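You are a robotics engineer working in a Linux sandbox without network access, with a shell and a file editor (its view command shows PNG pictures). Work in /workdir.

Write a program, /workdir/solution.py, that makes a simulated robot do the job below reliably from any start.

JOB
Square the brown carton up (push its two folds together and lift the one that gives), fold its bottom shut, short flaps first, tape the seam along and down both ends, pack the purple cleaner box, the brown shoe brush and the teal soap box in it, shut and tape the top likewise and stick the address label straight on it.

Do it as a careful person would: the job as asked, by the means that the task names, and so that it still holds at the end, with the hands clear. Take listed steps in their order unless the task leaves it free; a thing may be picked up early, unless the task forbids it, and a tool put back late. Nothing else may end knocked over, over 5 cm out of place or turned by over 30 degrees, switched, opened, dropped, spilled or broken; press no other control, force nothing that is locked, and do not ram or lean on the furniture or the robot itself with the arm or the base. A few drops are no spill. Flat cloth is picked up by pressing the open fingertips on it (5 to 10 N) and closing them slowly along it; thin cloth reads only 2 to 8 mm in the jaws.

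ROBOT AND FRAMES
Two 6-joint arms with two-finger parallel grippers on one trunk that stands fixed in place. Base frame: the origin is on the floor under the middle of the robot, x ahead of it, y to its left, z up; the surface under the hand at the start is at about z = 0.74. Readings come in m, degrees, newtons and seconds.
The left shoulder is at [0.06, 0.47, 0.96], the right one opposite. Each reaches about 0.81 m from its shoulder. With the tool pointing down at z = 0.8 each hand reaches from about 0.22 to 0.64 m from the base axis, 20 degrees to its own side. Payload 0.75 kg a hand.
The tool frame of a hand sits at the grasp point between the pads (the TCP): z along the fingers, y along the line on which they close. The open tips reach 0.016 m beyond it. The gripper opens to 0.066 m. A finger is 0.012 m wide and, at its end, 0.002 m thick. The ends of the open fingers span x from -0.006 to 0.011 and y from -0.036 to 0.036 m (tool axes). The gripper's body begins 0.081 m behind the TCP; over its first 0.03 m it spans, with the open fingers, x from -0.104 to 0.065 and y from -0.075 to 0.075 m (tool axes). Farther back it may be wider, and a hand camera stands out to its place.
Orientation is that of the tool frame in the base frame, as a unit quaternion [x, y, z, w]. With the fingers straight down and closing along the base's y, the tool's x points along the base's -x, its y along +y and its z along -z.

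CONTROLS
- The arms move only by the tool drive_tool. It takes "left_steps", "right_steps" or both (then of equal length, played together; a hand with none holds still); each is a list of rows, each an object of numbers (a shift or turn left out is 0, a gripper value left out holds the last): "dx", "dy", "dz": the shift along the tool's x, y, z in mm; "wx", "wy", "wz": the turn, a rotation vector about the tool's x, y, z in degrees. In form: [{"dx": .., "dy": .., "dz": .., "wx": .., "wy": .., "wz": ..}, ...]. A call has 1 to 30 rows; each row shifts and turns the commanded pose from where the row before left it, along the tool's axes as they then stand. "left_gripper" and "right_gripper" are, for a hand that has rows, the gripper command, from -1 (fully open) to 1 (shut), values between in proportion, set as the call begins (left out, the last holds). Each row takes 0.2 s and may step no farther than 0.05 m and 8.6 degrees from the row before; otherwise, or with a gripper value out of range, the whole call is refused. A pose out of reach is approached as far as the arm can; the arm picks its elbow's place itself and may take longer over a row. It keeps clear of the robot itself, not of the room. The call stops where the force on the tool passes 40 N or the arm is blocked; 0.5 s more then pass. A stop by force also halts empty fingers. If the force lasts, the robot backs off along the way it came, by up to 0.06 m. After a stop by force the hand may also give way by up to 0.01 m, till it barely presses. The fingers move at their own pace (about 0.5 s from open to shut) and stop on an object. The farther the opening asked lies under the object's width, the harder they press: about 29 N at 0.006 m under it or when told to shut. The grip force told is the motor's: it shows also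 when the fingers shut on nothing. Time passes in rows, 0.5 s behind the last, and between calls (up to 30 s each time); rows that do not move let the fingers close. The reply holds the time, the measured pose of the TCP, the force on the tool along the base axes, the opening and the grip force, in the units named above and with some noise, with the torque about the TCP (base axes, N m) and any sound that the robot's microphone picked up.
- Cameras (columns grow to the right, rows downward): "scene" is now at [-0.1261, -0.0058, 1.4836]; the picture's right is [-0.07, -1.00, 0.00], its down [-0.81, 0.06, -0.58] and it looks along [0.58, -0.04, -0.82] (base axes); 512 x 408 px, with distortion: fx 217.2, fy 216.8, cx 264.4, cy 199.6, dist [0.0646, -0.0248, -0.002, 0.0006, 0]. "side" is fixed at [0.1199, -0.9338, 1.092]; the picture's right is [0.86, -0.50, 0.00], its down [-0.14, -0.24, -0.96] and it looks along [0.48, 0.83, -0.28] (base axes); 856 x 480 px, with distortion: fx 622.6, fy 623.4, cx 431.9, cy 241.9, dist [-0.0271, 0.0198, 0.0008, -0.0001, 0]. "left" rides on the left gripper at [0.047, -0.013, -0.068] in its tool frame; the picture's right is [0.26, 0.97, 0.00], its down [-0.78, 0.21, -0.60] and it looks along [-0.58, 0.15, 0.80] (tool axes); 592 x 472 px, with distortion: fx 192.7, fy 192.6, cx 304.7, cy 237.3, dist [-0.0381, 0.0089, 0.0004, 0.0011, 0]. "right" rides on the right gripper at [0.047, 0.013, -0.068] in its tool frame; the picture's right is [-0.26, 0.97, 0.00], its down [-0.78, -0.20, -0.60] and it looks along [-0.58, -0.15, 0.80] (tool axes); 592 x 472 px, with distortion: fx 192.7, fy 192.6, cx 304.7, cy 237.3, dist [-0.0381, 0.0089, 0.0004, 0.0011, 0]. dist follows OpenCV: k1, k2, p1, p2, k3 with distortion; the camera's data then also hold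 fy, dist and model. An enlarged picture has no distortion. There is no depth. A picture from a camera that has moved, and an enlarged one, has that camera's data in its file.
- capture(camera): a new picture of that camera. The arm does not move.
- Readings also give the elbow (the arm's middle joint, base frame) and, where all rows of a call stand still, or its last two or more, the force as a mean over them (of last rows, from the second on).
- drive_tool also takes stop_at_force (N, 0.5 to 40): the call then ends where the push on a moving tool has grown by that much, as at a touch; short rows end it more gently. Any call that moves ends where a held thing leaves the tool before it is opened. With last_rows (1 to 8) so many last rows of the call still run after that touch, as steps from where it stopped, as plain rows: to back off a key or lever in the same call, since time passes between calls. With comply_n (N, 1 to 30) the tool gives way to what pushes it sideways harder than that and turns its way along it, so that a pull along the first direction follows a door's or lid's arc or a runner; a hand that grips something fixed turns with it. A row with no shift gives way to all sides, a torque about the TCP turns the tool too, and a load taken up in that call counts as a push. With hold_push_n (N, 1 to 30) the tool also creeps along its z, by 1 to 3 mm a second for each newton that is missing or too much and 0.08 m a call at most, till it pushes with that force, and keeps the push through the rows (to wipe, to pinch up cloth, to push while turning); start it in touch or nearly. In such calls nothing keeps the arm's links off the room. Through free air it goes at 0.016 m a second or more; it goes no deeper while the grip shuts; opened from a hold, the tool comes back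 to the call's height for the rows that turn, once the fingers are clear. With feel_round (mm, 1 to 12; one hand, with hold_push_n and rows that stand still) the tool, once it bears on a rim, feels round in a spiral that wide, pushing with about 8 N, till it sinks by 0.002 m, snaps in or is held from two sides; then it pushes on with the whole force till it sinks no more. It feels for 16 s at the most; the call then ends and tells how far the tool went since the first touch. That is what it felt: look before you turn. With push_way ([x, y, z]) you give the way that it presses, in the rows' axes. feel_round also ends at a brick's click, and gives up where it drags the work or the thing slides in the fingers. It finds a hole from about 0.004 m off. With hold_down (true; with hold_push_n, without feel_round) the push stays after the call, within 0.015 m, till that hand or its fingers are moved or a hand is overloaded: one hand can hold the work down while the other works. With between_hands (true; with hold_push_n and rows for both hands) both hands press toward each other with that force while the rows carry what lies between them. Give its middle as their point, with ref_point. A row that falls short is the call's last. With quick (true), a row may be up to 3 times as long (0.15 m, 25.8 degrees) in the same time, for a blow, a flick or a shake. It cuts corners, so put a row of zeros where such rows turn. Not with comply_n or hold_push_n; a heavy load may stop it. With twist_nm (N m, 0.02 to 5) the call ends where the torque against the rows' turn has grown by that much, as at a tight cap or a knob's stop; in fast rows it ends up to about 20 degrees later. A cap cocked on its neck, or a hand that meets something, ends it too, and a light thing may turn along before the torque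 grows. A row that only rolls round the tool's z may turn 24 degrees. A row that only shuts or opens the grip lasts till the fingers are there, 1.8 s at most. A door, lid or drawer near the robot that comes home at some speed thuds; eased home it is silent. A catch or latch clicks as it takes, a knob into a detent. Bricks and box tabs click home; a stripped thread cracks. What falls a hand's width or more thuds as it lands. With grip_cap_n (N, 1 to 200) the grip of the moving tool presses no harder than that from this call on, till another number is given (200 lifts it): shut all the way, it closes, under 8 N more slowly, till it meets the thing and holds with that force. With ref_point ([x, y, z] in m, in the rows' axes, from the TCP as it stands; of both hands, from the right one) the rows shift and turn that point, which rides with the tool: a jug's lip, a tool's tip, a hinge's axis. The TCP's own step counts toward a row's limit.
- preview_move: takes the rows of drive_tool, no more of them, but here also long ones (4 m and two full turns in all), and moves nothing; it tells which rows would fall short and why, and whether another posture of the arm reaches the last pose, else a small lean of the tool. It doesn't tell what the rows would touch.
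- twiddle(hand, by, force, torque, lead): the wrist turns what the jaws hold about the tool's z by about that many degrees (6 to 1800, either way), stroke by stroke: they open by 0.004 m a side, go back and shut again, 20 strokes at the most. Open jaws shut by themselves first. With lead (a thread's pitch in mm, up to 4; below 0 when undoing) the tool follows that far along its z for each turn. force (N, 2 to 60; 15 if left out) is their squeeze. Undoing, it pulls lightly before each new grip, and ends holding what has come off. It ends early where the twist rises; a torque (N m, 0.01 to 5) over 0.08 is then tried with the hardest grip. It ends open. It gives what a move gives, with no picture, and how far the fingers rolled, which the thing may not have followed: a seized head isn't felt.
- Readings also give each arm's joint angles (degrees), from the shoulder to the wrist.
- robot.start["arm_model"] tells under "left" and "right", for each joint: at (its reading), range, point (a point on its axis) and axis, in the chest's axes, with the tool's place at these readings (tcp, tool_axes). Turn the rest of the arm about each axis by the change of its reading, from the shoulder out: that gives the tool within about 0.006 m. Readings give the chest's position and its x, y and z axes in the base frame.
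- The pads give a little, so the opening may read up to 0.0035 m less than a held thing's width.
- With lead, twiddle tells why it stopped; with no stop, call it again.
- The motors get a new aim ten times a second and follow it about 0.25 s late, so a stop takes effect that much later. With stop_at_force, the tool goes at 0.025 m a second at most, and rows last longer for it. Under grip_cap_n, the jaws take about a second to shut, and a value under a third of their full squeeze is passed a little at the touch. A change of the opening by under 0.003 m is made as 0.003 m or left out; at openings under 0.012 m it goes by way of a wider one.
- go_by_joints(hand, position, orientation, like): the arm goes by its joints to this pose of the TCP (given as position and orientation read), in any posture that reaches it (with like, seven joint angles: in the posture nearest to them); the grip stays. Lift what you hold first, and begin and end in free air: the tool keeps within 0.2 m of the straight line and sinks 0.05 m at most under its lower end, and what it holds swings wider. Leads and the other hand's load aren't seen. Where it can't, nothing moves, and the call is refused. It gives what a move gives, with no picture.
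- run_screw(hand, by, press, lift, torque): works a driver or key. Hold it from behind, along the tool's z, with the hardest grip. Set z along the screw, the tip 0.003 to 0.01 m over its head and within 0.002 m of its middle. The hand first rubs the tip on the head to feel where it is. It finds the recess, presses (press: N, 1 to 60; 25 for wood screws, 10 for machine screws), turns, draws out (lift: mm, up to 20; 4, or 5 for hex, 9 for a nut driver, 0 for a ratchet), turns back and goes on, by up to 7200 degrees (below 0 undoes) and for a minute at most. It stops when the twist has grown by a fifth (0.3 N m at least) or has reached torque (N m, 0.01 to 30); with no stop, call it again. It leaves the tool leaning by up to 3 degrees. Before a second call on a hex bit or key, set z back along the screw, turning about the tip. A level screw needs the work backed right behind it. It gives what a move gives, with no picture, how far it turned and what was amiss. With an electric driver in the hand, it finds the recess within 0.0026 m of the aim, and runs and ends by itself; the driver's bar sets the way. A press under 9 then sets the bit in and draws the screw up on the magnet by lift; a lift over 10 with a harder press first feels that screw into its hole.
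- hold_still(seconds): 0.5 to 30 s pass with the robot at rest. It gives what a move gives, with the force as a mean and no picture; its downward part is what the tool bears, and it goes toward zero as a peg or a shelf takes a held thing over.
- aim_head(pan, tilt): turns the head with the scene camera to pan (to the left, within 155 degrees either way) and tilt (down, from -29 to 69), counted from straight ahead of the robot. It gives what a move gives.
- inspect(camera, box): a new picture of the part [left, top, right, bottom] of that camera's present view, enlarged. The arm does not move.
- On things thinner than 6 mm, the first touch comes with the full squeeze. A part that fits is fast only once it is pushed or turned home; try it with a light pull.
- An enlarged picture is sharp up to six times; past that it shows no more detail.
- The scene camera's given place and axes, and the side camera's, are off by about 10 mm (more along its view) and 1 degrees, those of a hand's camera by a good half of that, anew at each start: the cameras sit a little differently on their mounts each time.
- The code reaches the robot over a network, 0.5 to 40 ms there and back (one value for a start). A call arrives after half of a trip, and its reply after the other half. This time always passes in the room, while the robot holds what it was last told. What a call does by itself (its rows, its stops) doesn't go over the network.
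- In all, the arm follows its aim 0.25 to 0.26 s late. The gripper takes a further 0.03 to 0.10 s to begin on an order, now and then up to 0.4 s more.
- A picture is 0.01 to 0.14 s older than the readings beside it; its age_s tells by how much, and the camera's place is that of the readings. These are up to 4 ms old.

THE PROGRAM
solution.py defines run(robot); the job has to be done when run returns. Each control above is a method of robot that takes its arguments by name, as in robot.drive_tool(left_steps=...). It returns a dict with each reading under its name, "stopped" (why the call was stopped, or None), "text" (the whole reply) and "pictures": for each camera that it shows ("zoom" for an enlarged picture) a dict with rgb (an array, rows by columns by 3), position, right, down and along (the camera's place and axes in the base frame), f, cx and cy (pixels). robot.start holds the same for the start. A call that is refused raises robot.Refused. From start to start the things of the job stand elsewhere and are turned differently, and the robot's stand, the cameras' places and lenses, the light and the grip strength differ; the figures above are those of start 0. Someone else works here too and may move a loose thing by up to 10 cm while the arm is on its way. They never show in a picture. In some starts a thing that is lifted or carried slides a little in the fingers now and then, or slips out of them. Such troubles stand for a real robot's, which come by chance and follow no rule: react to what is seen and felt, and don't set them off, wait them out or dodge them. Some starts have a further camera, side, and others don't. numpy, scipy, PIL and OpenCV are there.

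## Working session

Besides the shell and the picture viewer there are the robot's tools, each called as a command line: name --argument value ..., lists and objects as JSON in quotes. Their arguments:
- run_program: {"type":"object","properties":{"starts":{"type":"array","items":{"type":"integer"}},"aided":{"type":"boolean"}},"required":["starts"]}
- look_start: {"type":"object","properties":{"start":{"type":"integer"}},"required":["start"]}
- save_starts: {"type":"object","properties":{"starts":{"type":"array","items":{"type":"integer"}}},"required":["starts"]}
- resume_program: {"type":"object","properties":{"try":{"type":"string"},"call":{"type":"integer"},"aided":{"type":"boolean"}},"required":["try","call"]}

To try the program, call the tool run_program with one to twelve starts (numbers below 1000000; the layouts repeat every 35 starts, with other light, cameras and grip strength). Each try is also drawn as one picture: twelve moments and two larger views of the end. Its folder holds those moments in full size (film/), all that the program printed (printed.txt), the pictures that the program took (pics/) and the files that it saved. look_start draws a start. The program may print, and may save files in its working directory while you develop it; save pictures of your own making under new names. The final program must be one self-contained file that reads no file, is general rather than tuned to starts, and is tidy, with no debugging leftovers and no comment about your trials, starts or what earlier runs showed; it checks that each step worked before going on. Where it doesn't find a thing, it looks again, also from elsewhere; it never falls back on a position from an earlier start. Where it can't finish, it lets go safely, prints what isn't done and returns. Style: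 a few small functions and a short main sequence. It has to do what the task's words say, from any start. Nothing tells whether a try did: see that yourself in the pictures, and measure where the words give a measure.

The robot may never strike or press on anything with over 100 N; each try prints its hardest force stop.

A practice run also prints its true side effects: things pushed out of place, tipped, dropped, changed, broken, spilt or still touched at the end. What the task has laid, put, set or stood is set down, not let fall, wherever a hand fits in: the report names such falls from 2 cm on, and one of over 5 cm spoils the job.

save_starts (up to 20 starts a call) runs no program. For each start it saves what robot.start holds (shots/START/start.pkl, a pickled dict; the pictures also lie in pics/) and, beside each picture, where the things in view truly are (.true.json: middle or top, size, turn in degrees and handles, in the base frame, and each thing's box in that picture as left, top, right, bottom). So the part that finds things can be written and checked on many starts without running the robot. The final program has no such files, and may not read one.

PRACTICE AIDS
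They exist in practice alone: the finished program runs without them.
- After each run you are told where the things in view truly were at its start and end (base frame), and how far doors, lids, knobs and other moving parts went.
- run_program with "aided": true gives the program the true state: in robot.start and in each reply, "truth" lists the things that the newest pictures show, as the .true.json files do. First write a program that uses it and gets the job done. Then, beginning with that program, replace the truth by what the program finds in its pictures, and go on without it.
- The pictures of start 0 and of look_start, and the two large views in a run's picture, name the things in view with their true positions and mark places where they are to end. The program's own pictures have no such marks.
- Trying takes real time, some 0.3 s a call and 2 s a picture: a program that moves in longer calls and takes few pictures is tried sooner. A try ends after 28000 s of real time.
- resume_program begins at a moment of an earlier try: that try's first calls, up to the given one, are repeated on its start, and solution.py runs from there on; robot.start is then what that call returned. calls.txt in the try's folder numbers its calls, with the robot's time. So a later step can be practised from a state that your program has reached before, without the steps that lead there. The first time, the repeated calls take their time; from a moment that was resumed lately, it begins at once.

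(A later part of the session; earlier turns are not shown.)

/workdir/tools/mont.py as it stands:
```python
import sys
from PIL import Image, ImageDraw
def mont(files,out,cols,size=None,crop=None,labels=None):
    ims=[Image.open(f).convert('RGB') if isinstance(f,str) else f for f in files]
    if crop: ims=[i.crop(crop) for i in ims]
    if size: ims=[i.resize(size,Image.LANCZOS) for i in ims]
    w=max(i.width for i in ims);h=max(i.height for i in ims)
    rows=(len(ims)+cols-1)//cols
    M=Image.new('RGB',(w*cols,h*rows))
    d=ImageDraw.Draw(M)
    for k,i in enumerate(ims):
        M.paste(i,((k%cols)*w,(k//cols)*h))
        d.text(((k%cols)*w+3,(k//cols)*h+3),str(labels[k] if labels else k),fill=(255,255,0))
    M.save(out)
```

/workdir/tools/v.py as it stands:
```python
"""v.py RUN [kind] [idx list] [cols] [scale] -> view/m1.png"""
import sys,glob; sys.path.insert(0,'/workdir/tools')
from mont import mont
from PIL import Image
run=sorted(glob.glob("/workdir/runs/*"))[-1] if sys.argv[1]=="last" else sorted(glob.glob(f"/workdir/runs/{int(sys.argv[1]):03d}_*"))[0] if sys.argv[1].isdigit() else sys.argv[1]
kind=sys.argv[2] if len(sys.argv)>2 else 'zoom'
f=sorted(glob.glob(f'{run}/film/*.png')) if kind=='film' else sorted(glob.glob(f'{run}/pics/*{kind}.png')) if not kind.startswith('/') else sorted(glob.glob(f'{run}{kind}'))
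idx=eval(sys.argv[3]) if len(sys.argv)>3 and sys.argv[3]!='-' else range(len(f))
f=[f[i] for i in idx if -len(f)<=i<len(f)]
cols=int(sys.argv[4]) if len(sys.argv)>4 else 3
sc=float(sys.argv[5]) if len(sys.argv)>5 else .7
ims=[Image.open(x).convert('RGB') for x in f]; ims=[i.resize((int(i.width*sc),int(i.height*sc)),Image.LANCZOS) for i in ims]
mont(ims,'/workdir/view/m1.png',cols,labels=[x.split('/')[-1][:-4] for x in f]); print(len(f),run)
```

```bash
cd /workdir; cp -r src src_bak_109; f=runs/109_start2181/log.txt; n=$(grep -n '== 7' $f | cut -d: -f1); sed -n "$n,\$p" $f | grep -v "gun cap\|line pic\|^ *[0-9]* *[0-9.]* \(take_gun\|lay_gun\|shut\|hover\|hold_down\|tried\|stroke\|far_end_t\)" | cut -c1-150 | head -120
```

```text
== 7 seal_bottom after call 182 t=257.1 real 288
     find pic49 shut_long_flaps:4 carton (0.360 -0.110 -20) left1 right1 0.2s
 190  270.8 hold_shut:3          d5  L[ 4 -2 15] w66 F14 R[4 3 7] w66 F12 
 191  271.9 hold_shut:5          d3  L[ 3 -3 16] w66 F14 R[ 5  3 10] w66 F13 
 192  277.4 hold_shut:8          h0  
 194  281.2 hold_shut:10         d6  R[2 0 1] w66 F7 
     find pic50 hold_shut:11 carton (0.367 -0.099 -20) right60 0.2s
     find pic51 take_gun:3 tape gun (0.455 -0.398 1) 0.1s
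     find pic52 seal:10 carton (0.367 -0.098 -21) right60 0.2s
     bare pic53 tack ........#####
     find pic54 tack_down:3 carton (0.369 -0.097 -20) 0.2s
 210  303.6 far_end:1            d19 R[  2   0 -10] w22 F21 
 213  305.2 far_end:1            d2  R[ 2  0 -9] w22 F22 
 214  306.0 far_end:1            d1  R[  2   1 -10] w22 F20 
 215  306.8 far_end:1            d1  R[ 1  1 -4] w22 F20 
 216  308.1 far_end:2            d4  R[ 0 -1  4] w22 F18 
 217  309.2 far_end:3            d3  R[1 0 4] w22 F22 
 220  310.6 far_end:3            d2  R[ 1 -1  3] w22 F24 
 221  311.3 far_end:3            d1  R[ 1 -1  4] w22 F5 
 222  312.0 far_end:3            d1  R[-2 -1  3] w22 F18 
 223  313.3 far_end:3            d4  R[ 1 -2 -3] w22 F17 
 224  314.6 far_end:3            d4  R[ 5 -6 -1] w23 F18 heard: rip 
 225  315.6 far_end:3            d2  R[ 5 -6 -2] w23 F14 
 226  317.1 far_end:3            d5  R[0 1 0] w22 F19 
D far h-31 sag48 a0 e0 w22 d28 R > R
 227  318.0 far_end:3            d2  R[-1  2  0] w22 F19 
 230  319.3 far_end:3            d2  R[-2  0 -1] w22 F22 
 231  320.0 far_end:3            d1  R[1 1 1] w22 F21 
 232  321.3 far_end:3            d4  R[ 2 -2  1] w22 F25 
 233  322.6 far_end:3            d4  R[ 7 -6  0] w23 F19 
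 234  323.6 far_end:3            d2  R[ 9 -8  0] w24 F11 
 235  324.9 far_end:3            d4  R[ 9 -7 -1] w23 F11 heard: rip 
 236  326.4 far_end:3            d5  R[ 0 -1 -1] w22 F22 
D far h-39 sag48 a0 e0 w22 d38  > R
 237  328.0 far_end:3            d5  R[0 0 0] w22 F16 
 240  329.3 far_end:3            d2  R[ 0  0 -1] w22 F23 
 241  330.6 far_end:3            d4  R[ 3 -1  0] w22 F21 
 242  331.7 far_end:3            d3  R[ 7 -6 -1] w23 F21 heard: rip 
 243  332.8 far_end:3            d3  R[ 6 -6 -2] w23 F25 
 244  334.4 far_end:3            d5  R[-1  1  0] w22 F22 
D far h-16 sag48 a0 e0 w22 d28 R > R
 245  336.3 far_end:4            d7  R[-1  2  0] w22 F11 
     find pic59 far_end:5 carton (0.371 -0.096 -19) 0.2s
 247  337.5 seam:4               d3  R[ 8 -6 -5] w22 F20 
 250  338.9 seam:4               d2  R[ 7 -5 -6] w22 F24 
 251  339.6 seam:4               d1  R[ 5 -5 -1] w22 F25 
 252  340.4 seam:4               d1  R[ 2 -2  0] w22 F23 
 253  342.5 seam:6               d8  R[-5  7 22] w22 F24 
 255  344.5 seam:6               d7  R[-9  4 21] w22 F16 
 257  346.5 seam:6               d7  R[-8  2 22] w22 F16 heard: snap 
 259  348.5 seam:6               d7  R[-7  2 22] w22 F15 
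 261  350.5 seam:6               d7  R[-9  1 20] w22 F13 
 263  352.1 seam:10              d5  R[-10   2  -2] w22 F17 
 264  356.2 near_end:1           d18 R[-2 -3 -7] w22 F2 
 267  357.6 near_end:1           d2  R[-2 -3 -7] w22 F13 
 268  358.3 near_end:1           d1  R[-3 -3 -6] w22 F12 
 269  359.0 near_end:1           d1  R[2 0 0] w22 F9 
 270  360.5 near_end:2           d5  R[ 2 -1  2] w22 F13 
 271  362.2 near_end:10          d6  R[ 3 -1  3] w22 F3 
 274  363.6 near_end:10          d2  R[2 0 2] w22 F13 
 275  364.3 near_end:10          d1  R[1 0 1] w22 F14 
 276  365.8 near_end:10          d5  R[-10   3   3] w23 F23 
 277  366.7 near_end:10          d2  R[-12   4   5] w23 F23 
 278  367.6 near_end:10          d2  R[-14   5   5] w24 F24 
 279  368.5 near_end:10          d2  R[-14   5   6] w24 F25 
 280  369.4 near_end:10          d2  R[-14   5   5] w24 F25 
 281  370.9 near_end:10          d5  R[ 1 -1  0] w24 F13 
D near h-29 sag49 a0 e0 w24 d21  > 
     find pic68 near_end:10 carton (0.370 -0.096 -21) 0.2s
 283  372.0 near_end:10          d2  R[ 2 -1  0] w24 F13 
 286  373.6 near_end:10          d3  R[1 1 2] w24 F18 
 287  374.3 near_end:10          d1  R[-1  1  2] w24 F4 
 288  375.8 near_end:10          d5  R[-15   3   4] w24 F24 
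 289  376.7 near_end:10          d2  R[-17   4   5] w24 F24 
 290  377.6 near_end:10          d2  R[-17   5   6] w24 F25 
 291  378.5 near_end:10          d2  R[-21   5   6] w24 F25 
 292  379.4 near_end:10          d2  R[-19   5   6] w24 F24 
 293  380.9 near_end:10          d5  R[-1 -1 -1] w24 F12 
D near h-35 sag40 a-5 e0 w24 d21  > 
     find pic70 near_end:10 carton (0.378 -0.094 -19) 0.5s
 295  382.4 near_end:10          d2  R[ 1  0 -1] w24 F2 
 298  383.8 near_end:10          d2  R[ 1 -1  0] w24 F19 
 299  385.3 near_end:10          d5  R[-15   4   3] w24 F23 
 300  386.2 near_end:10          d2  R[-18   5   4] w24 F24 
 301  387.2 near_end:10          d2  R[-21   6   5] w24 F25 
 302  388.1 near_end:10          d2  R[-24   7   6] w24 F26 
 303  389.0 near_end:10          d2  R[-23   7   6] w24 F24 
 304  390.5 near_end:10          d5  R[0 0 0] w24 F11 
D near h-27 sag36 a5 e0 w24 d21  > 
     find pic72 near_end:10 carton (0.381 -0.094 -19) 0.2s
 306  391.6 near_end:10          d2  R[1 0 1] w24 F18 
 309  392.9 near_end:10          d2  R[-1  1  0] w24 F18 
 310  394.5 near_end:10          d5  R[-13   3   2] w24 F22 
 311  395.4 near_end:10          d2  R[-17   5   3] w24 F23 
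 312  396.4 near_end:10          d2  R[-20   6   4] w24 F24 
 313  397.3 near_end:10          d2  R[-23   6   6] w25 F25 
 314  398.6 near_end:10          d4  R[-21   7   6] w25 F18 
 315  400.1 near_end:10          d5  R[-1 -1 -1] w24 F12 
D near h-35 sag34 a0 e0 w24 d21  > 
     find pic74 near_end:10 carton (0.378 -0.093 -19) 0.5s
 317  401.7 near_end:10          d3  R[-1 -1  1] w24 F18 
 320  403.0 near_end:10          d2  R[ 0 -1 -1] w24 F12 
 321  404.5 near_end:10          d5  R[-11   4   2] w24 F22 
 322  405.4 near_end:10          d2  R[-15   4   2] w24 F22 
 323  406.4 near_end:10          d2  R[-19   5   3] w24 F24 
 324  407.3 near_end:10          d2  R[-21   7   5] w24 F26 
 325  408.4 near_end:10          d3  R[-19   6   5] w24 F16 
 326  409.9 near_end:10          d5  R[ 1 -1  0] w24 F12 
D near h-41 sag35 a-5 e0 w24 d21  > 
     find pic76 near_end:10 carton (0.382 -0.094 -19) 0.5s
 328  411.5 near_end:10          d3  R[ 0  1 -1] w24 F11 
 331  412.9 near_end:10          d2  R[-2  2  0] w24 F18 
 332  413.6 near_end:10          d1  R[-1  0  1] w24 F17 
 333  415.2 near_end:10          d5  R[-14   3   3] w24 F23 
 334  416.1 near_end:10          d2  R[-17   4   3] w24 F23 
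 335  417.0 near_end:10          d2  R[-20   5   5] w24 F25 
 336  417.9 near_end:10          d2  R[-24   7   6] w24 F26 
 337  419.2 near_end:10          d4  R[-23   5   6] w24 F18 
 338  420.7 near_end:10          d5  R[ 2 -3 -1] w24 F12 
D near h-33 sag34 a5 e0 w24 d21  > 
```

```bash
cd /workdir; f=runs/109_start2188/log.txt; grep -n "^==\|!!" $f | cut -c1-120; n=$(grep -n '== 14' $f | cut -d: -f1); m=$(grep -n '!! seal_top' $f | head -1| cut -d: -f1); sed -n "$((m-45)),$((m+30))p" $f | cut -c1-190
```

```text
1:== 0 get_ready after call 2 t=1.4 real 3
15:== 1 survey after call 35 t=41.7 real 49
24:== 2 clear_table after call 47 t=50.2 real 66
35:!! park: stopped in row 1 (left hand): the force on the tool passed its limit at 46 N (the re
96:== 3 square_up after call 116 t=145.6 real 154
130:== 4 stand_up after call 149 t=204.4 real 213
148:== 5 crease_bottom after call 166 t=227.3 real 238
159:== 6 turn_to_work after call 176 t=249.9 real 261
175:== 7 seal_bottom after call 191 t=269.6 real 285
366:!! seal_bottom: the carton is not to be seen
488:== 8 turn_over after call 492 t=663.8 real 836
501:== 9 open_top after call 504 t=688.7 real 864
513:== 10 pack after call 515 t=713.6 real 884
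537:== 11 pack after call 538 t=740.7 real 912
560:== 12 pack after call 560 t=766.7 real 938
580:== 13 crease_top after call 579 t=797.7 real 969
590:== 14 seal_top after call 588 t=815.9 real 989
751:!! seal_top: the tape gun is held up
754:!! While letting go: a pose is out of reach
757:!! While letting go: a pose is out of reach
760:!! While letting go: a pose is out of reach
763:!! While letting go: a pose is out of reach
766:!! While letting go: a pose is out of reach
769:!! While letting go: a pose is out of reach
772:!! While letting go: a pose is out of reach
774:!! While letting go: a pose is out of reach
779:!! seal_top: the tape gun is not to be seen
787:!! seal_top: the tape gun is not to be seen
795:!! seal_top: the tape gun is not to be seen
803:!! seal_top: the tape gun is not to be seen
811:!! seal_top: the tape gun is not to be seen
817:!! Not done: shut and tape the top; take the label; stick it on; press it down
     gun cap46 sag51 skew-7 roller[0.139 0.009 0.152] 
     line pic138 [157  17 -43] 10 > [157  -1 -46] 5 None
 702  962.5 far_end:3            d2  R[ 3 -1  4] w22 F16 
 703  963.3 far_end:3            d1  R[ 2 -1  2] w22 F3 
 704  964.0 far_end:3            d1  R[ 0  0 -1] w22 F5 
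 705  965.4 far_end:3            d4  R[ 5 -3 -4] w22 F13 
 706  966.6 far_end:3            d3  R[ 8 -5 -3] w25 F14 heard: rip 
 707  967.9 far_end:3            d4  R[ 8 -6 -1] w25 F7 heard: rip, snap, rip 
 708  969.5 far_end:3            d5  R[-1  0  3] w22 F10 
D far h-37 sag46 a5 e0 w22 d28 R > RRR
 709  971.0 far_end:3            d5  R[-2  0 -4] w22 F13 
     gun cap47 sag50 skew-7 roller[0.144 0.008 0.149] 
     line pic139 [137  10 -17] 13 > [137 -14 -23] 5 None
 712  972.4 far_end:3            d2  R[ 0  0 -2] w22 F26 
 713  973.2 far_end:3            d1  R[ 0  1 -2] w22 F20 
 714  974.5 far_end:3            d4  R[ 4 -3  0] w22 F28 
 715  975.6 far_end:3            d3  R[ 9 -6  4] w24 F20 heard: snap, rip 
 716  976.8 far_end:3            d3  R[ 8 -6 -1] w24 F22 
 717  978.3 far_end:3            d5  R[0 0 3] w22 F2 
D far h-16 sag42 a0 e0 w22 d28 R > R
 718  980.2 far_end:4            d7  R[-4  1 -2] w22 F11 
     find pic140 far_end:5 carton (0.281 -0.020 -0) 0.1s
 720  981.5 seam:4               d3  R[-1 -1 -7] w22 F17 
     gun cap48 sag52 skew-2 roller[0.142 0.026 0.146] 
     line pic141 [71 20 38] 8 > [71  2 35] 1 None
 723  983.0 seam:4               d2  R[ 0  0 -7] w22 F25 
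 724  983.7 seam:4               d1  R[-1  0 -3] w22 F12 
 725  984.6 seam:4               d1  R[-2  0  1] w22 F12 
 726  986.6 seam:6               d7  R[ 6  1 19] w22 F25 heard: rip 
     line pic142 [97  7  9] 3 > [97 -7  8] -1 None
 728  988.6 seam:6               d7  R[ 3 -1 19] w22 F19 heard: rip 
     line pic143 [51  1  8] 2 > [50 -9  7] -1 None
 730  990.7 seam:6               d7  R[ 3  0 18] w22 F17 heard: rip 
     line pic144 [2 6 7] 2 > [ 2 -3  7] -1 None
 732  992.8 seam:6               d7  R[ 3  0 17] w22 F16 heard: rip 
     line pic145 [-46   6   6] 2 > [-46  -2   6] -1 None
 734  994.8 seam:6               d7  R[ 2 -1 14] w22 F14 heard: rip 
     line pic146 [-95   5   3] 2 > [-95  -2   3] -0 None
 736  996.5 seam:10              d5  R[ 1 -3  1] w22 F14 
 737 1001.8 near_end:1           d25 R[14 29 16] w22 F3 out of reach, approached as far as the arm can: row 24 (row 24: the arm would meet the robot's body; short by 0.014 m and 4.0 degrees)
 738 1005.9 hold_down:5          d16 L[ 3  0 13] w66 F11 
 739 1006.9 near_end:1           d3  R[14 28 14] w22 F4 out of reach, approached as far as the arm can: row 2 (row 2: the arm would meet the robot's body; short by 0.019 m and 6.0 degrees) 
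 740 1007.8 hold_down:5          d2  L[ 2  1 12] w66 F9 
 741 1008.8 near_end:1           d3  R[14 27 14] w22 F2 out of reach, approached as far as the arm can: row 2 (row 2: the arm would meet the robot's body; short by 0.018 m and 6.0 degrees) 
 742 1009.7 hold_down:5          d2  L[ 2  1 13] w66 F9 
!! seal_top: the tape gun is held up
     gun cap49 sag37 skew7 roller[0.17  0.059 0.105] 
 744 1010.8 lay_gun_down:3       d10 R[  -8   13 -104] w22 F2 out of reach, approached as far as the arm can: row 1 (row 1: the arm would meet the robot's body; short by 0.023 m and 3.0 degr
!! While letting go: a pose is out of reach
     gun cap50 sag37 skew7 roller[0.17  0.059 0.106] 
 746 1011.9 lay_gun_down:3       d10 R[  -8   13 -104] w22 F1 out of reach, approached as far as the arm can: row 1 (row 1: the arm would meet the robot's body; short by 0.022 m and 3.0 degr
!! While letting go: a pose is out of reach
     gun cap51 sag37 skew7 roller[0.17  0.059 0.106] 
 748 1013.0 lay_gun_down:3       d10 R[  -8   13 -105] w22 F1 out of reach, approached as far as the arm can: row 1 (row 1: the arm would meet the robot's body; short by 0.022 m and 3.0 degr
!! While letting go: a pose is out of reach
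     gun cap52 sag38 skew7 roller[0.168 0.058 0.11 ] 
 750 1014.1 lay_gun_down:3       d10 R[  -8   13 -104] w22 F1 out of reach, approached as far as the arm can: row 1 (row 1: the arm would meet the robot's body; short by 0.021 m and 3.0 degr
!! While letting go: a pose is out of reach
     gun cap53 sag39 skew7 roller[0.168 0.057 0.112] 
 752 1015.3 lay_gun_down:3       d10 R[  -9   13 -103] w22 F3 out of reach, approached as far as the arm can: row 1 (row 1: the arm would meet the robot's body; short by 0.02 m and 3.0 degre
!! While letting go: a pose is out of reach
     gun cap54 sag38 skew7 roller[0.169 0.058 0.107] 
 754 1016.4 lay_gun_down:3       d10 R[  -8   13 -104] w22 F2 out of reach, approached as far as the arm can: row 1 (row 1: the arm would meet the robot's body; short by 0.02 m and 3.0 degre
!! While letting go: a pose is out of reach
 755 1017.8 tried:3              d3  L[ 0  1 13] w66 F4 R[0 0 1] w52 F1 
 756 1018.5 tried:3              d4  L[ -1 -24 -32] w66 F6 R[25 31 -6] w52 F3 out of reach, approached as far as the arm can: row 1 (row 1: the arm would meet the robot's body; short by 0.01
!! While letting go: a pose is out of reach
 757 1019.2 tried:3              d7  L[   1   -3 -196] w66 F6 R[  0   0 -89] w52 F2 out of reach, approached as far as the arm can: row 1 (row 1: the arm would meet the robot's body; short b
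!! While letting go: a pose is out of reach
 758 1021.3 tried:3              g0  L[ -2 214 194] w66 F7 
 759 1024.0 tried:3              g0  R[ 304 -379   93] w52 F12 heard: snap, thud 
 760 1026.1 seal:5               d8  L[1 1 0] w66 F11 R[2 0 0] w52 F12 heard: thud 
     FIND FAILED pic149 Gun(x=0.1490973740991215, y=-0.04895572746249656, yaw=44.25, size=(0, 0, 0), colours=(4, 5), name='tape gun') | -
!! seal_top: the tape gun is not to be seen
 766 1029.8 tried:3              d3  L[1 2 0] w66 F6 R[ 2 -1  1] w66 F2 
 767 1031.1 tried:3              d4  L[-1  1 -4] w66 F11 R[-1 -1 -3] w66 F12 
```

```bash
cd /workdir; f=runs/109_start2188/log.txt; sed -n "355,400p;488,500p;580,612p" $f | grep -v "gun cap\|line pic\|tried" | cut -c1-150; grep -n "find pic" $f | sed -n '/== 14/,$p' | head; sed -n 612,700p $f | grep "find pic\|^D" | cut -c1-110; cat src/j_fold.py
```

```text
 364  464.0 near_end:10          d2  R[ 0  0 -1] w24 F20 
 365  465.6 near_end:10          d5  R[-8  2  1] w24 F19 
 366  466.5 near_end:10          d2  R[-11   3   0] w24 F21 
 367  467.4 near_end:10          d2  R[-12   2   0] w24 F21 
 368  468.4 near_end:10          d2  R[-12   1  -1] w24 F22 
 369  469.5 near_end:10          d3  R[-6  1 -2] w24 F21 
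 370  471.1 near_end:10          d5  R[-1 -1 -1] w24 F9 
D near h-22 sag22 a-5 e2 w24 d21  > 
     FIND FAILED pic83 Box(x=0.4063841136787506, y=-0.079672657263926, yaw=3.25, size=(0.228, 0.158, 0.096), colours=(3, 4), name='carton', legs=True,
!! seal_bottom: the carton is not to be seen
 376  476.3 lay_gun_down:3       d11 R[-1  1 -2] w24 F7 
 377  483.0 lay_gun_down:5       d30 R[-39 -27  50] w22 F15 heard: snap 
 378  485.8 lay_gun_down:5       d11 R[-6 -4 -6] w22 F15 
 379  486.9 lay_gun_down:6       d3  R[-2 -1 -3] w22 F16 
 381  488.4 lay_gun_down:9       d3  R[-4 -2 -3] w22 F3 
 382  489.1 lay_gun_down:9       d1  R[-1 -1 -4] w22 F12 
 383  489.9 lay_gun_down:9       d1  R[-2  1 -4] w22 F15 
 384  494.0 lay_gun_down:11      d18 R[ 3 -1  5] w22 F5 
 385  496.2 lay_gun_down:13      d3  R[ 4 -1  5] w55 F2 
 386  498.1 lay_gun_down:14      d7  R[ 2 -1  5] w55 F8 
     find pic84 put_right:4 carton (0.417 -0.071 6) 0.2s
 393  510.9 squeeze:10           d18 L[ 1  0 -3] w66 F10 R[ 1 -1 -2] w66 F5 
     find pic85 squeeze:10 carton (0.417 -0.071 6) 0.1s
 395  512.4 squeeze:12           d4  L[ 0  2 -2] w66 F13 R[-2  2 -1] w66 F11 
 396  513.1 squeeze:12           d1  L[ 1 -1  0] w66 F12 R[ 0  2 -1] w66 F11 
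 397  513.9 squeeze:12           d1  R[ 1  0 -1] w66 F14 
 398  515.8 squeeze:13           d7  L[23 14 -1] w66 F21 R[-1 -6 -4] w66 F26 
 399  518.2 squeeze:14           d9  L[26 12  1] w66 F17 R[-4  0 -2] w66 F14 
 400  519.1 unsqueeze:3          d2  L[24 12  1] w66 F21 R[-5 -1 -4] w66 F17 
 401  520.7 unsqueeze:4          d5  L[24 12  2] w66 F19 R[-6 -1 -2] w66 F23 
 402  523.0 unsqueeze:5          d9  L[0 0 5] w66 F7 R[ 3 -4  1] w66 F10 
     find pic86 unsqueeze:7 carton (0.356 -0.090 -6) 0.2s
 404  527.5 put_right:10         d19 L[0 1 0] w66 F11 R[ 1 -1  1] w66 F11 
 405  528.7 shut_long_flaps:3    d3  L[-2 -2  1] w66 F11 R[ 0 -1  0] w66 F12 
 406  530.8 shut_long_flaps:4    d8  L[0 3 0] w66 F12 R[ 2 -2 -4] w66 F6 
     find pic87 shut_long_flaps:4 carton (0.357 -0.090 -6) 0.2s
 408  532.5 shut_long_flaps:5    d4  L[-2 -2  0] w66 F13 R[ 1 -1 -3] w66 F6 
== 8 turn_over after call 492 t=663.8 real 836
 493  668.6 squeeze:10           d18 L[ 1  2 -2] w66 F6 R[ 1  1 -2] w66 F6 
     find pic101 squeeze:10 carton (0.364 -0.079 -2) 0.1s
 495  670.1 squeeze:12           d4  L[2 3 4] w66 F11 R[-1  0  1] w66 F10 
 496  671.1 squeeze:12           d1  L[ 1  0 -2] w66 F11 
 497  673.0 squeeze:13           d7  L[ 8  9 -7] w66 F29 R[ 2 -7 -4] w66 F28 
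 498  674.7 squeeze:14           d5  L[14 10 -7] w66 F20 R[ 2 -4 -4] w66 F17 
 499  681.4 turn_over:8          d30 L[25  6 62] w66 F16 R[ 16 -10  59] w66 F23 
 500  683.5 turn_over:8          d8  L[13 10 -8] w66 F13 R[ 4 -6 -3] w66 F13 
 501  684.6 unsqueeze:3          d3  L[11 11 -6] w66 F19 R[ 2 -5 -4] w66 F22 
 502  686.2 unsqueeze:4          d5  L[ 10  12 -10] w66 F22 R[ 2 -5 -6] w66 F24 
 503  688.7 unsqueeze:5          d9  L[ 0 -1 -1] w66 F14 R[ 0  0 -2] w66 F15 
     find pic102 unsqueeze:7 carton (0.353 -0.048 -12) near2 far2 left2 right2 0.3s
== 13 crease_top after call 579 t=797.7 real 969
 580  801.5 crease_top:2         d14 L[-1 -3  1] w0 F13 R[-1 -3 -2] w0 F21 
     find pic117 crease_top:2 carton (0.350 -0.048 -12) near2 far-0 left-46 right-46 0.3s
 582  803.0 crease_top:4         d3  L[-1  0  3] w0 F5 R[-1 -1 -1] w0 F24 
 583  803.7 crease_top:4         d1  L[ 1  1 -5] w0 F5 
 584  804.4 crease_top:4         d1  L[-1  1 -5] w0 F10 
 585  807.8 crease_top:5         d14 L[ 1 -3  4] w0 F8 R[ 4 -1  2] w0 F16 
 586  814.3 crease_top:6         h0  
 587  815.9 crease_top:7         d5  L[-3 -2  3] w0 F7 R[ 3 -3 -4] w0 F8 
     find pic118 crease_top:8 carton (0.348 -0.048 -12) near68 far68 left-44 right-45 0.3s
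== 14 seal_top after call 588 t=815.9 real 989
     find pic119 shut_top:2 carton (0.349 -0.048 -12) near68 far68 left-44 right-45 0.2s
 590  817.6 shut_top:5           d3  L[ 0 -3  6] w0 F13 R[-1  1  0] w0 F16 
 591  821.9 shut_top:6           d17 L[-3 -1 -1] w66 F3 
 592  827.4 shut_top:7           d25 R[-1  1 -3] w66 F6 
     find pic120 shut_top:7 carton (0.351 -0.047 -10) near68 far68 left-44 right-44 0.2s
 594  828.8 shut_top:8           d3  L[ 4  0 -1] w66 F4 R[1 0 0] w66 F7 
 595  829.6 shut_top:8           d1  L[-2  0 -7] w66 F14 
 596  830.3 shut_top:8           d1  L[-2  1  0] w66 F14 
 597  832.3 shut_top:9           d7  R[ 5 -1  3] w66 F10 
 598  836.0 shut_top:10          d16 L[-2  0  7] w66 F15 
 599  838.1 shut_top:11          d8  R[-1  0 -1] w66 F15 
 600  844.7 shut_top:12          d30 R[-6 51  2] w66 F15 
 601  848.3 shut_top:12          d15 R[1 0 1] w66 F13 
 602  849.7 shut_top:13          d4  R[0 1 0] w66 F5 
 603  852.8 shut_top:14          d13 R[ 4 -2  1] w66 F15 
 604  854.4 hold_shut:3          d5  L[ 0 -2 14] w66 F11 R[3 3 6] w66 F12 
 605  855.5 hold_shut:5          d3  L[-1 -2 15] w66 F10 R[4 3 9] w66 F15 
 606  861.0 hold_shut:8          h0  
 607  862.6 hold_down:5          d5  L[ 1 -6 22] w66 F14 
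 608  864.3 hold_shut:10         d6  R[ 0  1 -2] w66 F12 
     find pic121 hold_shut:11 carton (0.348 -0.045 -11) right54 0.2s
 610  870.1 take_gun:3           d24 R[-1 -1 -1] w55 F12 
     find pic122 take_gun:3 tape gun (0.415 -0.447 13) 0.5s
     find pic123 take_gun:3 tape gun (0.415 -0.447 13) 0.5s
     find pic124 seal:10 carton (0.349 -0.045 -11) right54 0.2s
     find pic129 tack_down:3 carton (0.350 -0.045 -10) 0.1s
D far h-31 sag48 a0 e0 w22 d47  > 
     find pic132 far_end:3 carton (0.300 -0.036 -8) 0.1s
D far h-37 sag47 a-5 e0 w22 d38 R > R
D far h-39 sag48 a0 e0 w22 d47  > 
     find pic135 far_end:3 carton (0.286 -0.025 -2) 0.1s


# ------------------------------------------------------------------ folding, turning and opening the flaps

SHORT, LONG = {LEFT: "near", RIGHT: "far"}, {LEFT: "left", RIGHT: "right"}


def cradle(box, flap, angle, radius, off, tilt):
    """The upper of two open fingers on a flap; the lower one is outside the wall."""
    point, inward = box.on_flap(flap, angle, radius, off)
    x = np.cross(UP, inward)
    R = frame(tilted(inward, tilt), -x * np.sign(x[0]))
    return by_tip(point - (inward * cos(tilt) + UP * sin(tilt)) * OPEN / 2, R)


def outward(box, waypoint, by, flaps=LONG):
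    """A waypoint with each hand shifted away from its flap's side of the carton."""
    return {hand: shifted(pose, -box.on_flap(flaps[hand], 0, 0, 0)[1] * by) for hand, pose in waypoint.items()}


def creasing(box, angle):
    radius, off, tilt = (np.interp(angle, (0, 60, 90, 120, 152), values) for values in (
        (.052, .045, .042, .045, .054), (.005, .005, .001, -.003, -.014), (40, 37, 35, 31, 27)))
    return both(lambda hand: cradle(box, SHORT[hand], angle, radius, off, tilt))


def crease_bottom(job):
    """Folds both short flaps far into the carton at once, so that they stay shut and it does not tip."""
    rig = job.rig
    rig.move(outward(job.carton, rig.poses(), .05, SHORT), jaws=dict.fromkeys(SIDE, OPEN))
    box = job.approach(job.carton, lambda b: raised(outward(b, creasing(b, -15), .025, SHORT), .06))
    rig.move(creasing(box, -15), settle=True)
    rig.move(*(creasing(box, angle) for angle in np.linspace(0, 152, 9)), step=.015)
    jammed = max(map(rig.lag, SIDE)) > .03
    rig.wait(9)
    out = creasing(box, 90)
    rig.move(creasing(box, 130), creasing(box, 100), raised(out, .03), raised(outward(box, out, .04, SHORT), .14),
             step=.03)
    job.find_carton(replace(box, near=95, far=95))
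    if jammed:
        raise Failed("the short flaps did not fold in")


def on_long_flaps(box):
    """Both hands pinching the upright long flaps from above."""
    u = heading(box.yaw)[0]
    return {LEFT: by_tip(box.at(-.05, .077, box.middle + .096), frame(tilted(u, 32), -u)),
            RIGHT: by_tip(box.at(.05, -.077, box.middle + .096), frame(-UP, u))}


def turn_to_work(job):
    """Carries the carton to the work spot and turns its seam to where the gun can follow it."""
    rig, spot = job.rig, work_spot(job, legs=True)
    if job.find_carton().is_at(spot, .015, 7):
        return
    box = job.approach(job.carton, lambda b: raised(on_long_flaps(b), .06), jaws=dict.fromkeys(SIDE, .04), settle=True)
    rig.move(on_long_flaps(box), step=.02, settle=True)
    rig.take(SIDE, .001, .014)
    job.put_back = lambda: rig.move(raised(rig.poses(), -.015), step=.006)
    rig.move(*(raised(on_long_flaps(box.toward(spot, part)), .018) for part in np.linspace(0, 1, 8)), step=.025,
             settle=True)
    rig.move(raised(on_long_flaps(spot), .001), step=.006)
    job.put_back = None
    rig.grip(dict.fromkeys(SIDE, .04))
    rig.move(raised(on_long_flaps(spot), .06), step=.025)
    if not job.find_carton(box.toward(spot, 1)).is_at(spot, .025, 10):
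        raise Failed("the carton is not at the work spot")


def folding(box, angle, hands=SIDE, radius=None):
    """The hands on the long flaps; at 90 and beyond they hold them shut."""
    radius = radius or np.interp(angle, (20, 60, 90), (.058, .05, .044))
    off = np.interp(angle, (90, 100), (.005, -.012))
    return {hand: cradle(box, LONG[hand], min(angle, 90), radius, off, np.interp(angle, (0, 70), (45, 38)))
            for hand in hands}


def hold_down(job):
    """The left hand keeps its flap shut, and the carton from sliding. The joints' friction may stop it on the way."""
    box = job.carton
    for _ in range(3):
        with suppress(Stopped):
            return job.rig.move(pushing(folding(box, 91, [LEFT], .034), -UP * (17 if box.legs else 13)), step=.006)
    raise Failed("the left hand is held up")


def hold_shut(job, box):
    """Presses both long flaps shut; then the left hand makes room for the gun, and the right one leaves."""
    rig, job.carton = job.rig, box
    rig.move(folding(box, 75), folding(box, 90), step=.01)
    with suppress(Stopped):
        rig.move(folding(box, 100), step=.01)
    if max(np.linalg.norm(rig.pose(hand)[0] - folding(box, 100)[hand][0]) for hand in SIDE) > .026:
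        raise Failed("the long flaps do not shut")
    rig.wait(5)
    hold_down(job)
    rig.move(folding(box, 70, [RIGHT]), folding(box, 30, [RIGHT], .09), backed(folding(box, 30, [RIGHT], .09), .06))
    job.find_carton(replace(box, near=90, far=90, left=90, right=50))


def shut_long_flaps(job):
    """Folds the long flaps over short ones that stay down by themselves."""
    rig = job.rig
    rig.move(outward(job.carton, rig.poses(), .05), jaws=dict.fromkeys(SIDE, OPEN))
    box = job.approach(job.carton, lambda b: folding(b, -30, radius=.15))
    rig.move(folding(box, -18), settle=True)
    rig.move(*(folding(box, angle) for angle in (5, 20, 40, 60)), step=.013)
    hold_shut(job, box)


def spit(box, height, angle, half):
    """Both open hands end-on against the long walls, with the carton turned over by this angle."""
    w = heading(box.yaw)[1]
    middle = box.at(z=TABLE + height) - turn(-w * angle) @ UP * .016

    def pose(hand):
        x = turn(-w * (angle + 15 * SIDE[hand])) @ UP
        lean = 11 * x[2]
        return by_tip(middle + SIDE[hand] * w * half, frame(-SIDE[hand] * w * cos(lean) - x * sin(lean), x))

    return both(pose)


def squeezing(box, height, angle):
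    w, touching = heading(box.yaw)[1], spit(box, height, angle, .079)
    return both(lambda hand: pushing(touching, -SIDE[hand] * w * 15)[hand])


def squeeze(job, spot):
    """Takes the carton between the hands and shifts it to this spot; returns the height and the angle of the hold."""
    rig = job.rig
    height, angles = (job.carton.middle - TABLE, [0]) if job.carton.legs else (.056, [180, 170, 160])

    def in_reach(box):                      # the fingers turn it the rest of the way
        return replace(box, yaw=min(box.yaw, -3))

    angle = max(angles, key=lambda angle: min(spare_reach(hand, spit(in_reach(box), height, angle, .09)[hand])
                                              for box in (job.carton, spot) for hand in SIDE))
    box = in_reach(job.approach(job.carton, lambda b: spit(in_reach(b), height + .11, angle, .115),
                                jaws=dict.fromkeys(SIDE, OPEN)))
    rig.move(spit(box, height, angle, .1), settle=True)
    rig.move(squeezing(box, height, angle), step=.006)
    rig.move(*(squeezing(box.toward(spot, part), height + .012, angle) for part in (.2, .6, 1)), step=.012)
    return height, angle


def unsqueeze(job, spot, height, angle):
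    job.carton = spot
    with suppress(Stopped):
        job.rig.move(squeezing(spot, height + .016, angle), step=.015)
        job.rig.move(squeezing(spot, height, angle), step=.004)
    job.rig.move(*(spit(spot, height + up, angle, half) for up, half in ((0, .092), (.074, .098), (.144, .12))),
                 step=.025)
    job.find_carton()


def turn_over(job):
    """Squeezes the carton between the hands and rolls it onto its taped bottom."""
    if not job.carton.legs:
        return
    box, spot = work_spot(job, legs=True), work_spot(job, legs=False)
    squeeze(job, box)                       # it may have crept up to the label
    angles = np.linspace(0, 180, 13)
    heights = np.interp(angles, (0, 25, 110, 145, 180), (.145, .195, .195, .16, .09))
    job.rig.move(*(squeezing(box.toward(spot, min(1, angle / 70)), height, angle)
                   for angle, height in zip(angles, heights)), step=.02)
    unsqueeze(job, spot, .056, 180)


def spreading(box, angle):
    def pose(hand):
        point, inward = box.on_flap(LONG[hand], angle, .05, np.interp(angle, (-50, 0), (-.006, -.036)))
        return by_tip(point - SIDE[hand] * heading(box.yaw)[0] * .02, frame(tilted(inward, 20), inward))

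    return both(pose)


def open_top(job):
    """Bends both long top flaps outward, to let the hand in."""
    rig = job.rig
    box = job.approach(job.carton, lambda b: raised(spreading(b, 0), .07), jaws=dict.fromkeys(SIDE, 0))
    rig.move(spreading(box, 0), settle=True)
    rig.move(*(spreading(box, angle) for angle in np.linspace(0, -95, 8)), step=.018)
    rig.wait(3)
    rig.move(spreading(box, -60), raised(spreading(box, -50), .12))
    rig.swing({RIGHT: (vec(.3, box.y - .3, 1.0), DOWN)})
    box = job.find_carton(replace(box, left=-45, right=-45))
    if max(box.left, box.right) > -25:
        raise Failed("the long flaps did not stay open")


def on_short_flaps(box, angle):
    """The shut fingers on the short top flaps, each hand leaning to its own side."""
    w, off = heading(box.yaw)[1], np.interp(angle, (60, 115), (.005, -.002))

    def pose(hand, tilt, off):
        point, inward = box.on_flap(SHORT[hand], angle, .052, off)
        x = SIDE[hand] * w
        return leaning(hand, by_tip(point, frame(tilted(inward, tilt) * cos(20) - x * sin(20), x)))

    return {LEFT: pose(LEFT, np.interp(angle, (0, 90), (35, 28)), off),
            RIGHT: pose(RIGHT, 0, off + np.interp(angle, (0, 60), (.008, 0)))}


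def crease_top(job):
    rig = job.rig
    box = job.approach(job.carton, lambda b: raised(outward(b, on_short_flaps(b, -15), .02, SHORT), .06),
                       jaws=dict.fromkeys(SIDE, 0))
    rig.move(on_short_flaps(box, -15), settle=True)
    rig.move(*(on_short_flaps(box, angle) for angle in np.linspace(0, 115, 7)), step=.015)
    rig.wait(6)
    rig.move(on_short_flaps(box, 90), raised(on_short_flaps(box, 80), .06), step=.03)
    box = job.find_carton(replace(box, near=68, far=68))
    if min(box.near, box.far) < 35:
        raise Failed("the short flaps did not fold in")


def wedge(box):
    """The open right hand holding both short top flaps down: one with its far tip, one with its near finger."""
    u, w = heading(box.yaw)
    R = turn(u * 8) @ frame(tilted(u, 28), w)
    pose = by_tip(box.at(.055, -.025, box.middle + .044) - R[:, 1] * np.sign(R[:, 1] @ u) * OPEN / 2, R)
    return {RIGHT: rolled_within(RIGHT, pose, -163, 0)}


def shut_top(job):
    """Folds the left long flap over the short ones while they are held down, then the right one."""
    rig, box = job.rig, job.find_carton()
    if box.left > 0:
        return shut_long_flaps(job)
    rig.move(outward(box, outward(box, raised(rig.poses(), .02), .04), .02, SHORT))
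    rig.swing(folding(box, -55, [LEFT], .17), jaws={LEFT: OPEN})
    box = job.approach(box, lambda b: raised(wedge(b), .07), jaws={RIGHT: OPEN})
    rig.move(folding(box, -72, [LEFT], .11) | raised(wedge(box), .04), settle=True)
    rig.move(raised(wedge(box), -.006), step=.008)
    rig.move(*(folding(box, angle, [LEFT]) for angle in (-60, -40, -20, 0, 20, 40, 55)), step=.016)
    rig.move(*(outward(box, backed(wedge(box), back), out) for back, out in ((.06, .01), (.13, .05))), step=.025)
    rig.swing(folding(box, -45, [RIGHT], .17))
    rig.move(folding(box, -72, [RIGHT], .11))
    rig.move(*(folding(box, angle, [RIGHT]) for angle in (-60, -40, -20, 0, 20, 40, 55)), step=.02)
    hold_shut(job, box)
```

```bash
cd /workdir; f=runs/109_start2181/log.txt; grep -n "bare\|!!\|^D near" $f | cut -c1-120 | awk 'NR<8 || !/D near/'; sed -n '/ 253  342/,/ 263  352/p' $f | grep -v "^ 2" | cut -c1-120; grep -n "seam:6" $f | cut -c1-100 | tail -22;  cd tools; python v.py /workdir/runs/109_start2181 zoom "[63,65,68,70,80,84]" 3 .8
```

```text
191:     bare pic53 tack ........#####
268:D near h-29 sag49 a0 e0 w24 d21  > 
281:D near h-35 sag40 a-5 e0 w24 d21  > 
293:D near h-27 sag36 a5 e0 w24 d21  > 
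305:D near h-35 sag34 a0 e0 w24 d21  > 
317:D near h-41 sag35 a-5 e0 w24 d21  > 
330:D near h-33 sag34 a5 e0 w24 d21  > 
388:     bare piccap23 far ###
389: 394  489.7 find_bare:3          d23 R[0 1 1] w66 F10 
390:     bare pic86 seam ..##......####...
391:     bare pic87 near ...
392:!! seal_bottom: tape is missing on the near end and the seam
424:     bare pic93 tack .........####
580:     bare piccap39 far ###
581: 576  692.2 find_bare:3          d23 R[-1 -1  2] w66 F10 
582:     bare pic121 seam ........#..###...
583:     bare pic122 near ...
584:!! seal_bottom: tape is missing on the near end and the seam
620:     bare pic128 tack .........####
779:     bare piccap55 far ###
780: 765  899.9 find_bare:3          d24 R[1 1 1] w66 F11 
781:     bare pic156 seam .###....#..#.....
782:     bare pic157 near ...
783:!! seal_bottom: tape is missing on the near end and the seam
830:     bare pic165 tack .........####
972:!! seal_bottom: stopped in row 8 (right hand): the held thing left the tool; the commanded po
983:     bare piccap71 far ###
984: 959 1121.3 find_bare:3          d24 R[1 0 1] w66 F10 
985:     bare pic194 seam .####...#######..
986:     bare pic195 near ...
987:!! seal_bottom: tape is missing on the near end and the seam
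995:!! seal_bottom: the tape gun is not to be seen
1001:!! Not done: shut and tape the bottom; turn it over; open the top; pack the cleaner box; pack
     line pic61 [82 13 11] 3 > [81  1 11] -0 None
     line pic62 [33  5 11] 3 > [33  5 11] 3 None
     line pic63 [-11   6  11] 3 > [-11   6  11] 3 None
     line pic64 [-59   5  11] 3 > [-59   5  11] 3 None
     line pic65 [-111    6    9] 3 > [-111    7    9] 4 None
239: 253  342.5 seam:6               d8  R[-5  7 22] w22 F24 
241: 255  344.5 seam:6               d7  R[-9  4 21] w22 F16 
243: 257  346.5 seam:6               d7  R[-8  2 22] w22 F16 heard: snap 
245: 259  348.5 seam:6               d7  R[-7  2 22] w22 F15 
247: 261  350.5 seam:6               d7  R[-9  1 20] w22 F13 
432: 436  544.8 seam:6               d9  R[-4  0 25] w22 F13 
434: 438  547.0 seam:6               d8  R[ 0  0 24] w22 F18 
436: 440  549.2 seam:6               d8  R[-1  0 24] w22 F16 
438: 442  551.4 seam:6               d8  R[ 0  0 24] w22 F17 
440: 444  553.6 seam:6               d8  R[ 1  1 25] w22 F19 
627: 621  749.3 seam:6               d9  R[ 1  1 26] w22 F13 
629: 623  751.3 seam:6               d7  R[-1 -1 25] w22 F18 
631: 625  753.5 seam:6               d8  R[ 1 -2 26] w22 F17 
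633: 627  755.8 seam:6               d8  R[ 1 -1 25] w22 F16 
635: 629  758.0 seam:6               d8  R[ 1  0 25] w22 F17 
838: 822  978.2 seam:6               d8  R[-3  1 31] w22 F19 
840: 824  980.4 seam:6               d8  R[-2  0 31] w22 F17 
842: 826  982.6 seam:6               d8  R[-2 -1 31] w22 F17 
844: 828  984.8 seam:6               d8  R[ 0 -2 29] w22 F17 
846: 830  987.0 seam:6               d8  R[ 0 -1 28] w22 F17 
6 /workdir/runs/109_start2181
```

View /workdir/view/m1.png

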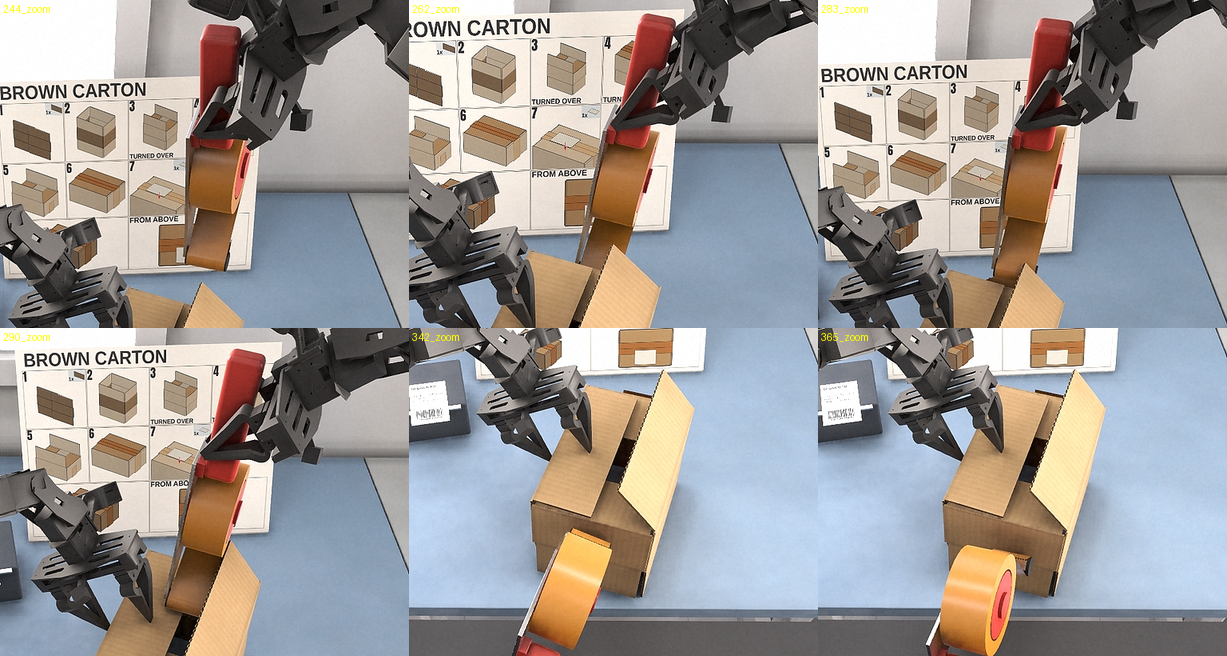

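```bash
cd /workdir; f=runs/109_start2188/log.txt; sed -n 625,700p $f | grep -v "gun cap" | cut -c1-110 | head -64; grep -n "class Box" -A62 src/d_things.py | grep -n "def \|tweaks\|right" | head -20; grep -n "def fitted" -A28 src/*.py | cut -d- -f3- | cut -c1-130
```

```text
 623  883.4 take_gun:11          d3  R[-1  2 -2] w22 F11 
 624  885.0 take_gun:12          d5  R[-1  0 -6] w22 F13 
     find pic124 seal:10 carton (0.349 -0.045 -11) right54 0.2s
     bare pic125 tack .............
 628  892.1 tack:2               d30 R[ 120 -206  -79] w22 F20 
 629  896.1 tack:2               d17 R[ 2  2 -9] w22 F10 
     line pic126 [ 58 -23 122] -2 > [ 58 -20 122] -2 None
 632  897.4 tack:2               d2  R[ 2  1 -7] w22 F26 
 633  898.2 tack:2               d1  R[ 3  1 -9] w22 F23 
 634  898.9 tack:2               d1  R[ 1 -1  0] w22 F24 
 635  900.0 tack:3               d3  R[ 2 -1  0] w22 F3 
     line pic127 [ 64 -15  76] 0 > [ 64 -16  76] -1 None
 638  901.4 tack:3               d2  R[ 2 -1  0] w22 F11 
 639  902.3 tack:3               d1  R[2 0 1] w22 F17 
 640  908.0 tack:4               d26 R[ 0 -1 21] w22 F17 heard: rip, rip, rip 
 642  910.5 tack:7               d8  R[-2  0 -1] w22 F24 heard: snap 
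     bare pic128 tack ....#########
     find pic129 tack_down:3 carton (0.350 -0.045 -10) 0.1s
 645  912.5 far_end:1            d6  R[ 0  1 -5] w22 F16 
     line pic130 [146  -3  55] -1 > [146  -8  55] -3 None
 648  914.0 far_end:1            d2  R[ 1  0 -7] w22 F21 
 649  914.7 far_end:1            d1  R[ 1  2 -4] w22 F8 
 650  915.4 far_end:1            d1  R[ 3  0 -5] w22 F14 
 651  916.8 far_end:2            d4  R[ 0 -1  1] w22 F24 
 652  917.9 far_end:3            d3  R[ 0 -2  2] w22 F21 
     line pic131 [143   4 -26] 8 > [143   2 -27] 6 None
 655  919.4 far_end:3            d2  R[-1 -1  2] w22 F22 
 656  920.2 far_end:3            d1  R[ 0 -1 -2] w22 F24 
 657  920.9 far_end:3            d1  R[ 1  1 -4] w22 F23 
 658  922.5 far_end:3            d4  R[ 4  0 -2] w22 F24 
 659  923.8 far_end:3            d4  R[ 1  2 -1] w22 F22 
 660  924.7 far_end:3            d2  R[ 2  1 -1] w22 F18 
 661  925.7 far_end:3            d2  R[ 3  0 -1] w22 F12 
 662  926.6 far_end:3            d2  R[ 2  0 -1] w22 F13 
 663  928.1 far_end:3            d5  R[0 0 2] w22 F25 
D far h-31 sag48 a0 e0 w22 d47  > 
     find pic132 far_end:3 carton (0.300 -0.036 -8) 0.1s
 665  930.0 far_end:3            d6  R[ 1  2 -1] w22 F26 
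     line pic133 [147  -2 -41] 1 > [147  -5 -41] -1 None
 668  931.4 far_end:3            d2  R[0 1 0] w22 F12 
 669  932.8 far_end:3            d4  R[ 3  0 -1] w22 F25 
 670  933.9 far_end:3            d3  R[ 4 -2  0] w23 F10 
 671  934.9 far_end:3            d2  R[ 6 -3  0] w24 F18 heard: rip 
 672  935.8 far_end:3            d2  R[ 6 -3  1] w24 F15 
 673  937.3 far_end:3            d5  R[0 2 1] w22 F22 
D far h-37 sag47 a-5 e0 w22 d38 R > R
 674  938.3 far_end:3            d2  R[0 1 0] w22 F21 
     line pic134 [145  10 -41] 4 > [145   3 -41] 1 None
 677  939.6 far_end:3            d2  R[-1  2  1] w22 F24 
 678  940.4 far_end:3            d1  R[0 2 0] w22 F2 
 679  941.1 far_end:3            d1  R[-1 -1 -4] w22 F18 
 680  942.5 far_end:3            d4  R[ 2 -1 -2] w22 F26 
 681  943.6 far_end:3            d3  R[ 7 -4  0] w23 F10 
 682  944.5 far_end:3            d2  R[ 8 -5  0] w24 F19 
 683  945.5 far_end:3            d2  R[ 9 -5  1] w24 F13 
 684  946.8 far_end:3            d4  R[ 9 -5  2] w24 F8 
 685  948.4 far_end:3            d5  R[ 3 -2 -2] w22 F23 heard: snap 
D far h-39 sag48 a0 e0 w22 d47  > 
     find pic135 far_end:3 carton (0.286 -0.025 -2) 0.1s
 687  949.9 far_end:3            d4  R[ 1 -1 -1] w22 F25 
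     line pic136 [142  -2 -50] 4 > [142  -8 -50] 2 None
 690  951.3 far_end:3            d2  R[ 1  0 -4] w22 F28 
 691  952.0 far_end:3            d1  R[ 0  0 -2] w22 F12 
 692  953.6 far_end:3            d4  R[ 5 -3  1] w22 F22 
10:113-    right: float = 0.0
14:117-    def loose(self):
15:118-        return tuple(flap for flap in ("near", "far", "left", "right") if getattr(self, flap) < 80)
18:121-    def middle(self):
22:125-    def top(self):
25:128-    def solids(self):
26:129-        parts = tube(90, (self.near, self.far, self.left, self.right), (0 if self.legs else 90,) * 4)
29:132-    def on_flap(self, flap, angle, radius, off):
32:135-        inward = {"near": u, "far": -u, "left": -w, "right": w}[flap]
54:157-    def solids(self):
57:160-    def points(self):
src/e_eyes.py:26:def fitted(view, guess):
    """The thing near this guess whose silhouette fits the picture best."""
    votes, names = votes_for(view, guess), ("x", "y", "yaw") + guess.loose
    start = vec(*(getattr(guess, name) for name in names))

    def thing(values):
        return replace(guess, **dict(zip(names, values.tolist())))

    def score(values):
        return view.score(votes, thing(values).solids()) - 3 * np.abs(values - start)[3:].sum()

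    return thing(climb(score, start, (.006, .006, 3) + (8,) * len(guess.loose)))


def searched(view, guess, reach):
    """The best place and yaw for a thing within this distance of the guess."""
    votes, middle, found = votes_for(view, guess), middle_of(guess), []
    for yaw in guess.yaws:
        thing = replace(guess, yaw=yaw)
        shift, score = best_shift(votes, ringed(view, thing), min(reach * view.scale(middle), 400))
        found.append((score, thing.moved(view.on_level(view.project(middle) + shift, middle[2]) - middle)))
    best = [fitted(view, thing) for _, thing in sorted(found, key=lambda item: -item[0])[:2]]
    return max(best, key=lambda thing: agreement(view, thing))


def agreement(view, thing):
    """1 where the picture shows just this silhouette, near 0 or below where it does not bear it out."""
    votes, template = votes_for(view, thing), ringed(view, thing)
    pixels = view.project(np.vstack(thing.solids()))
```

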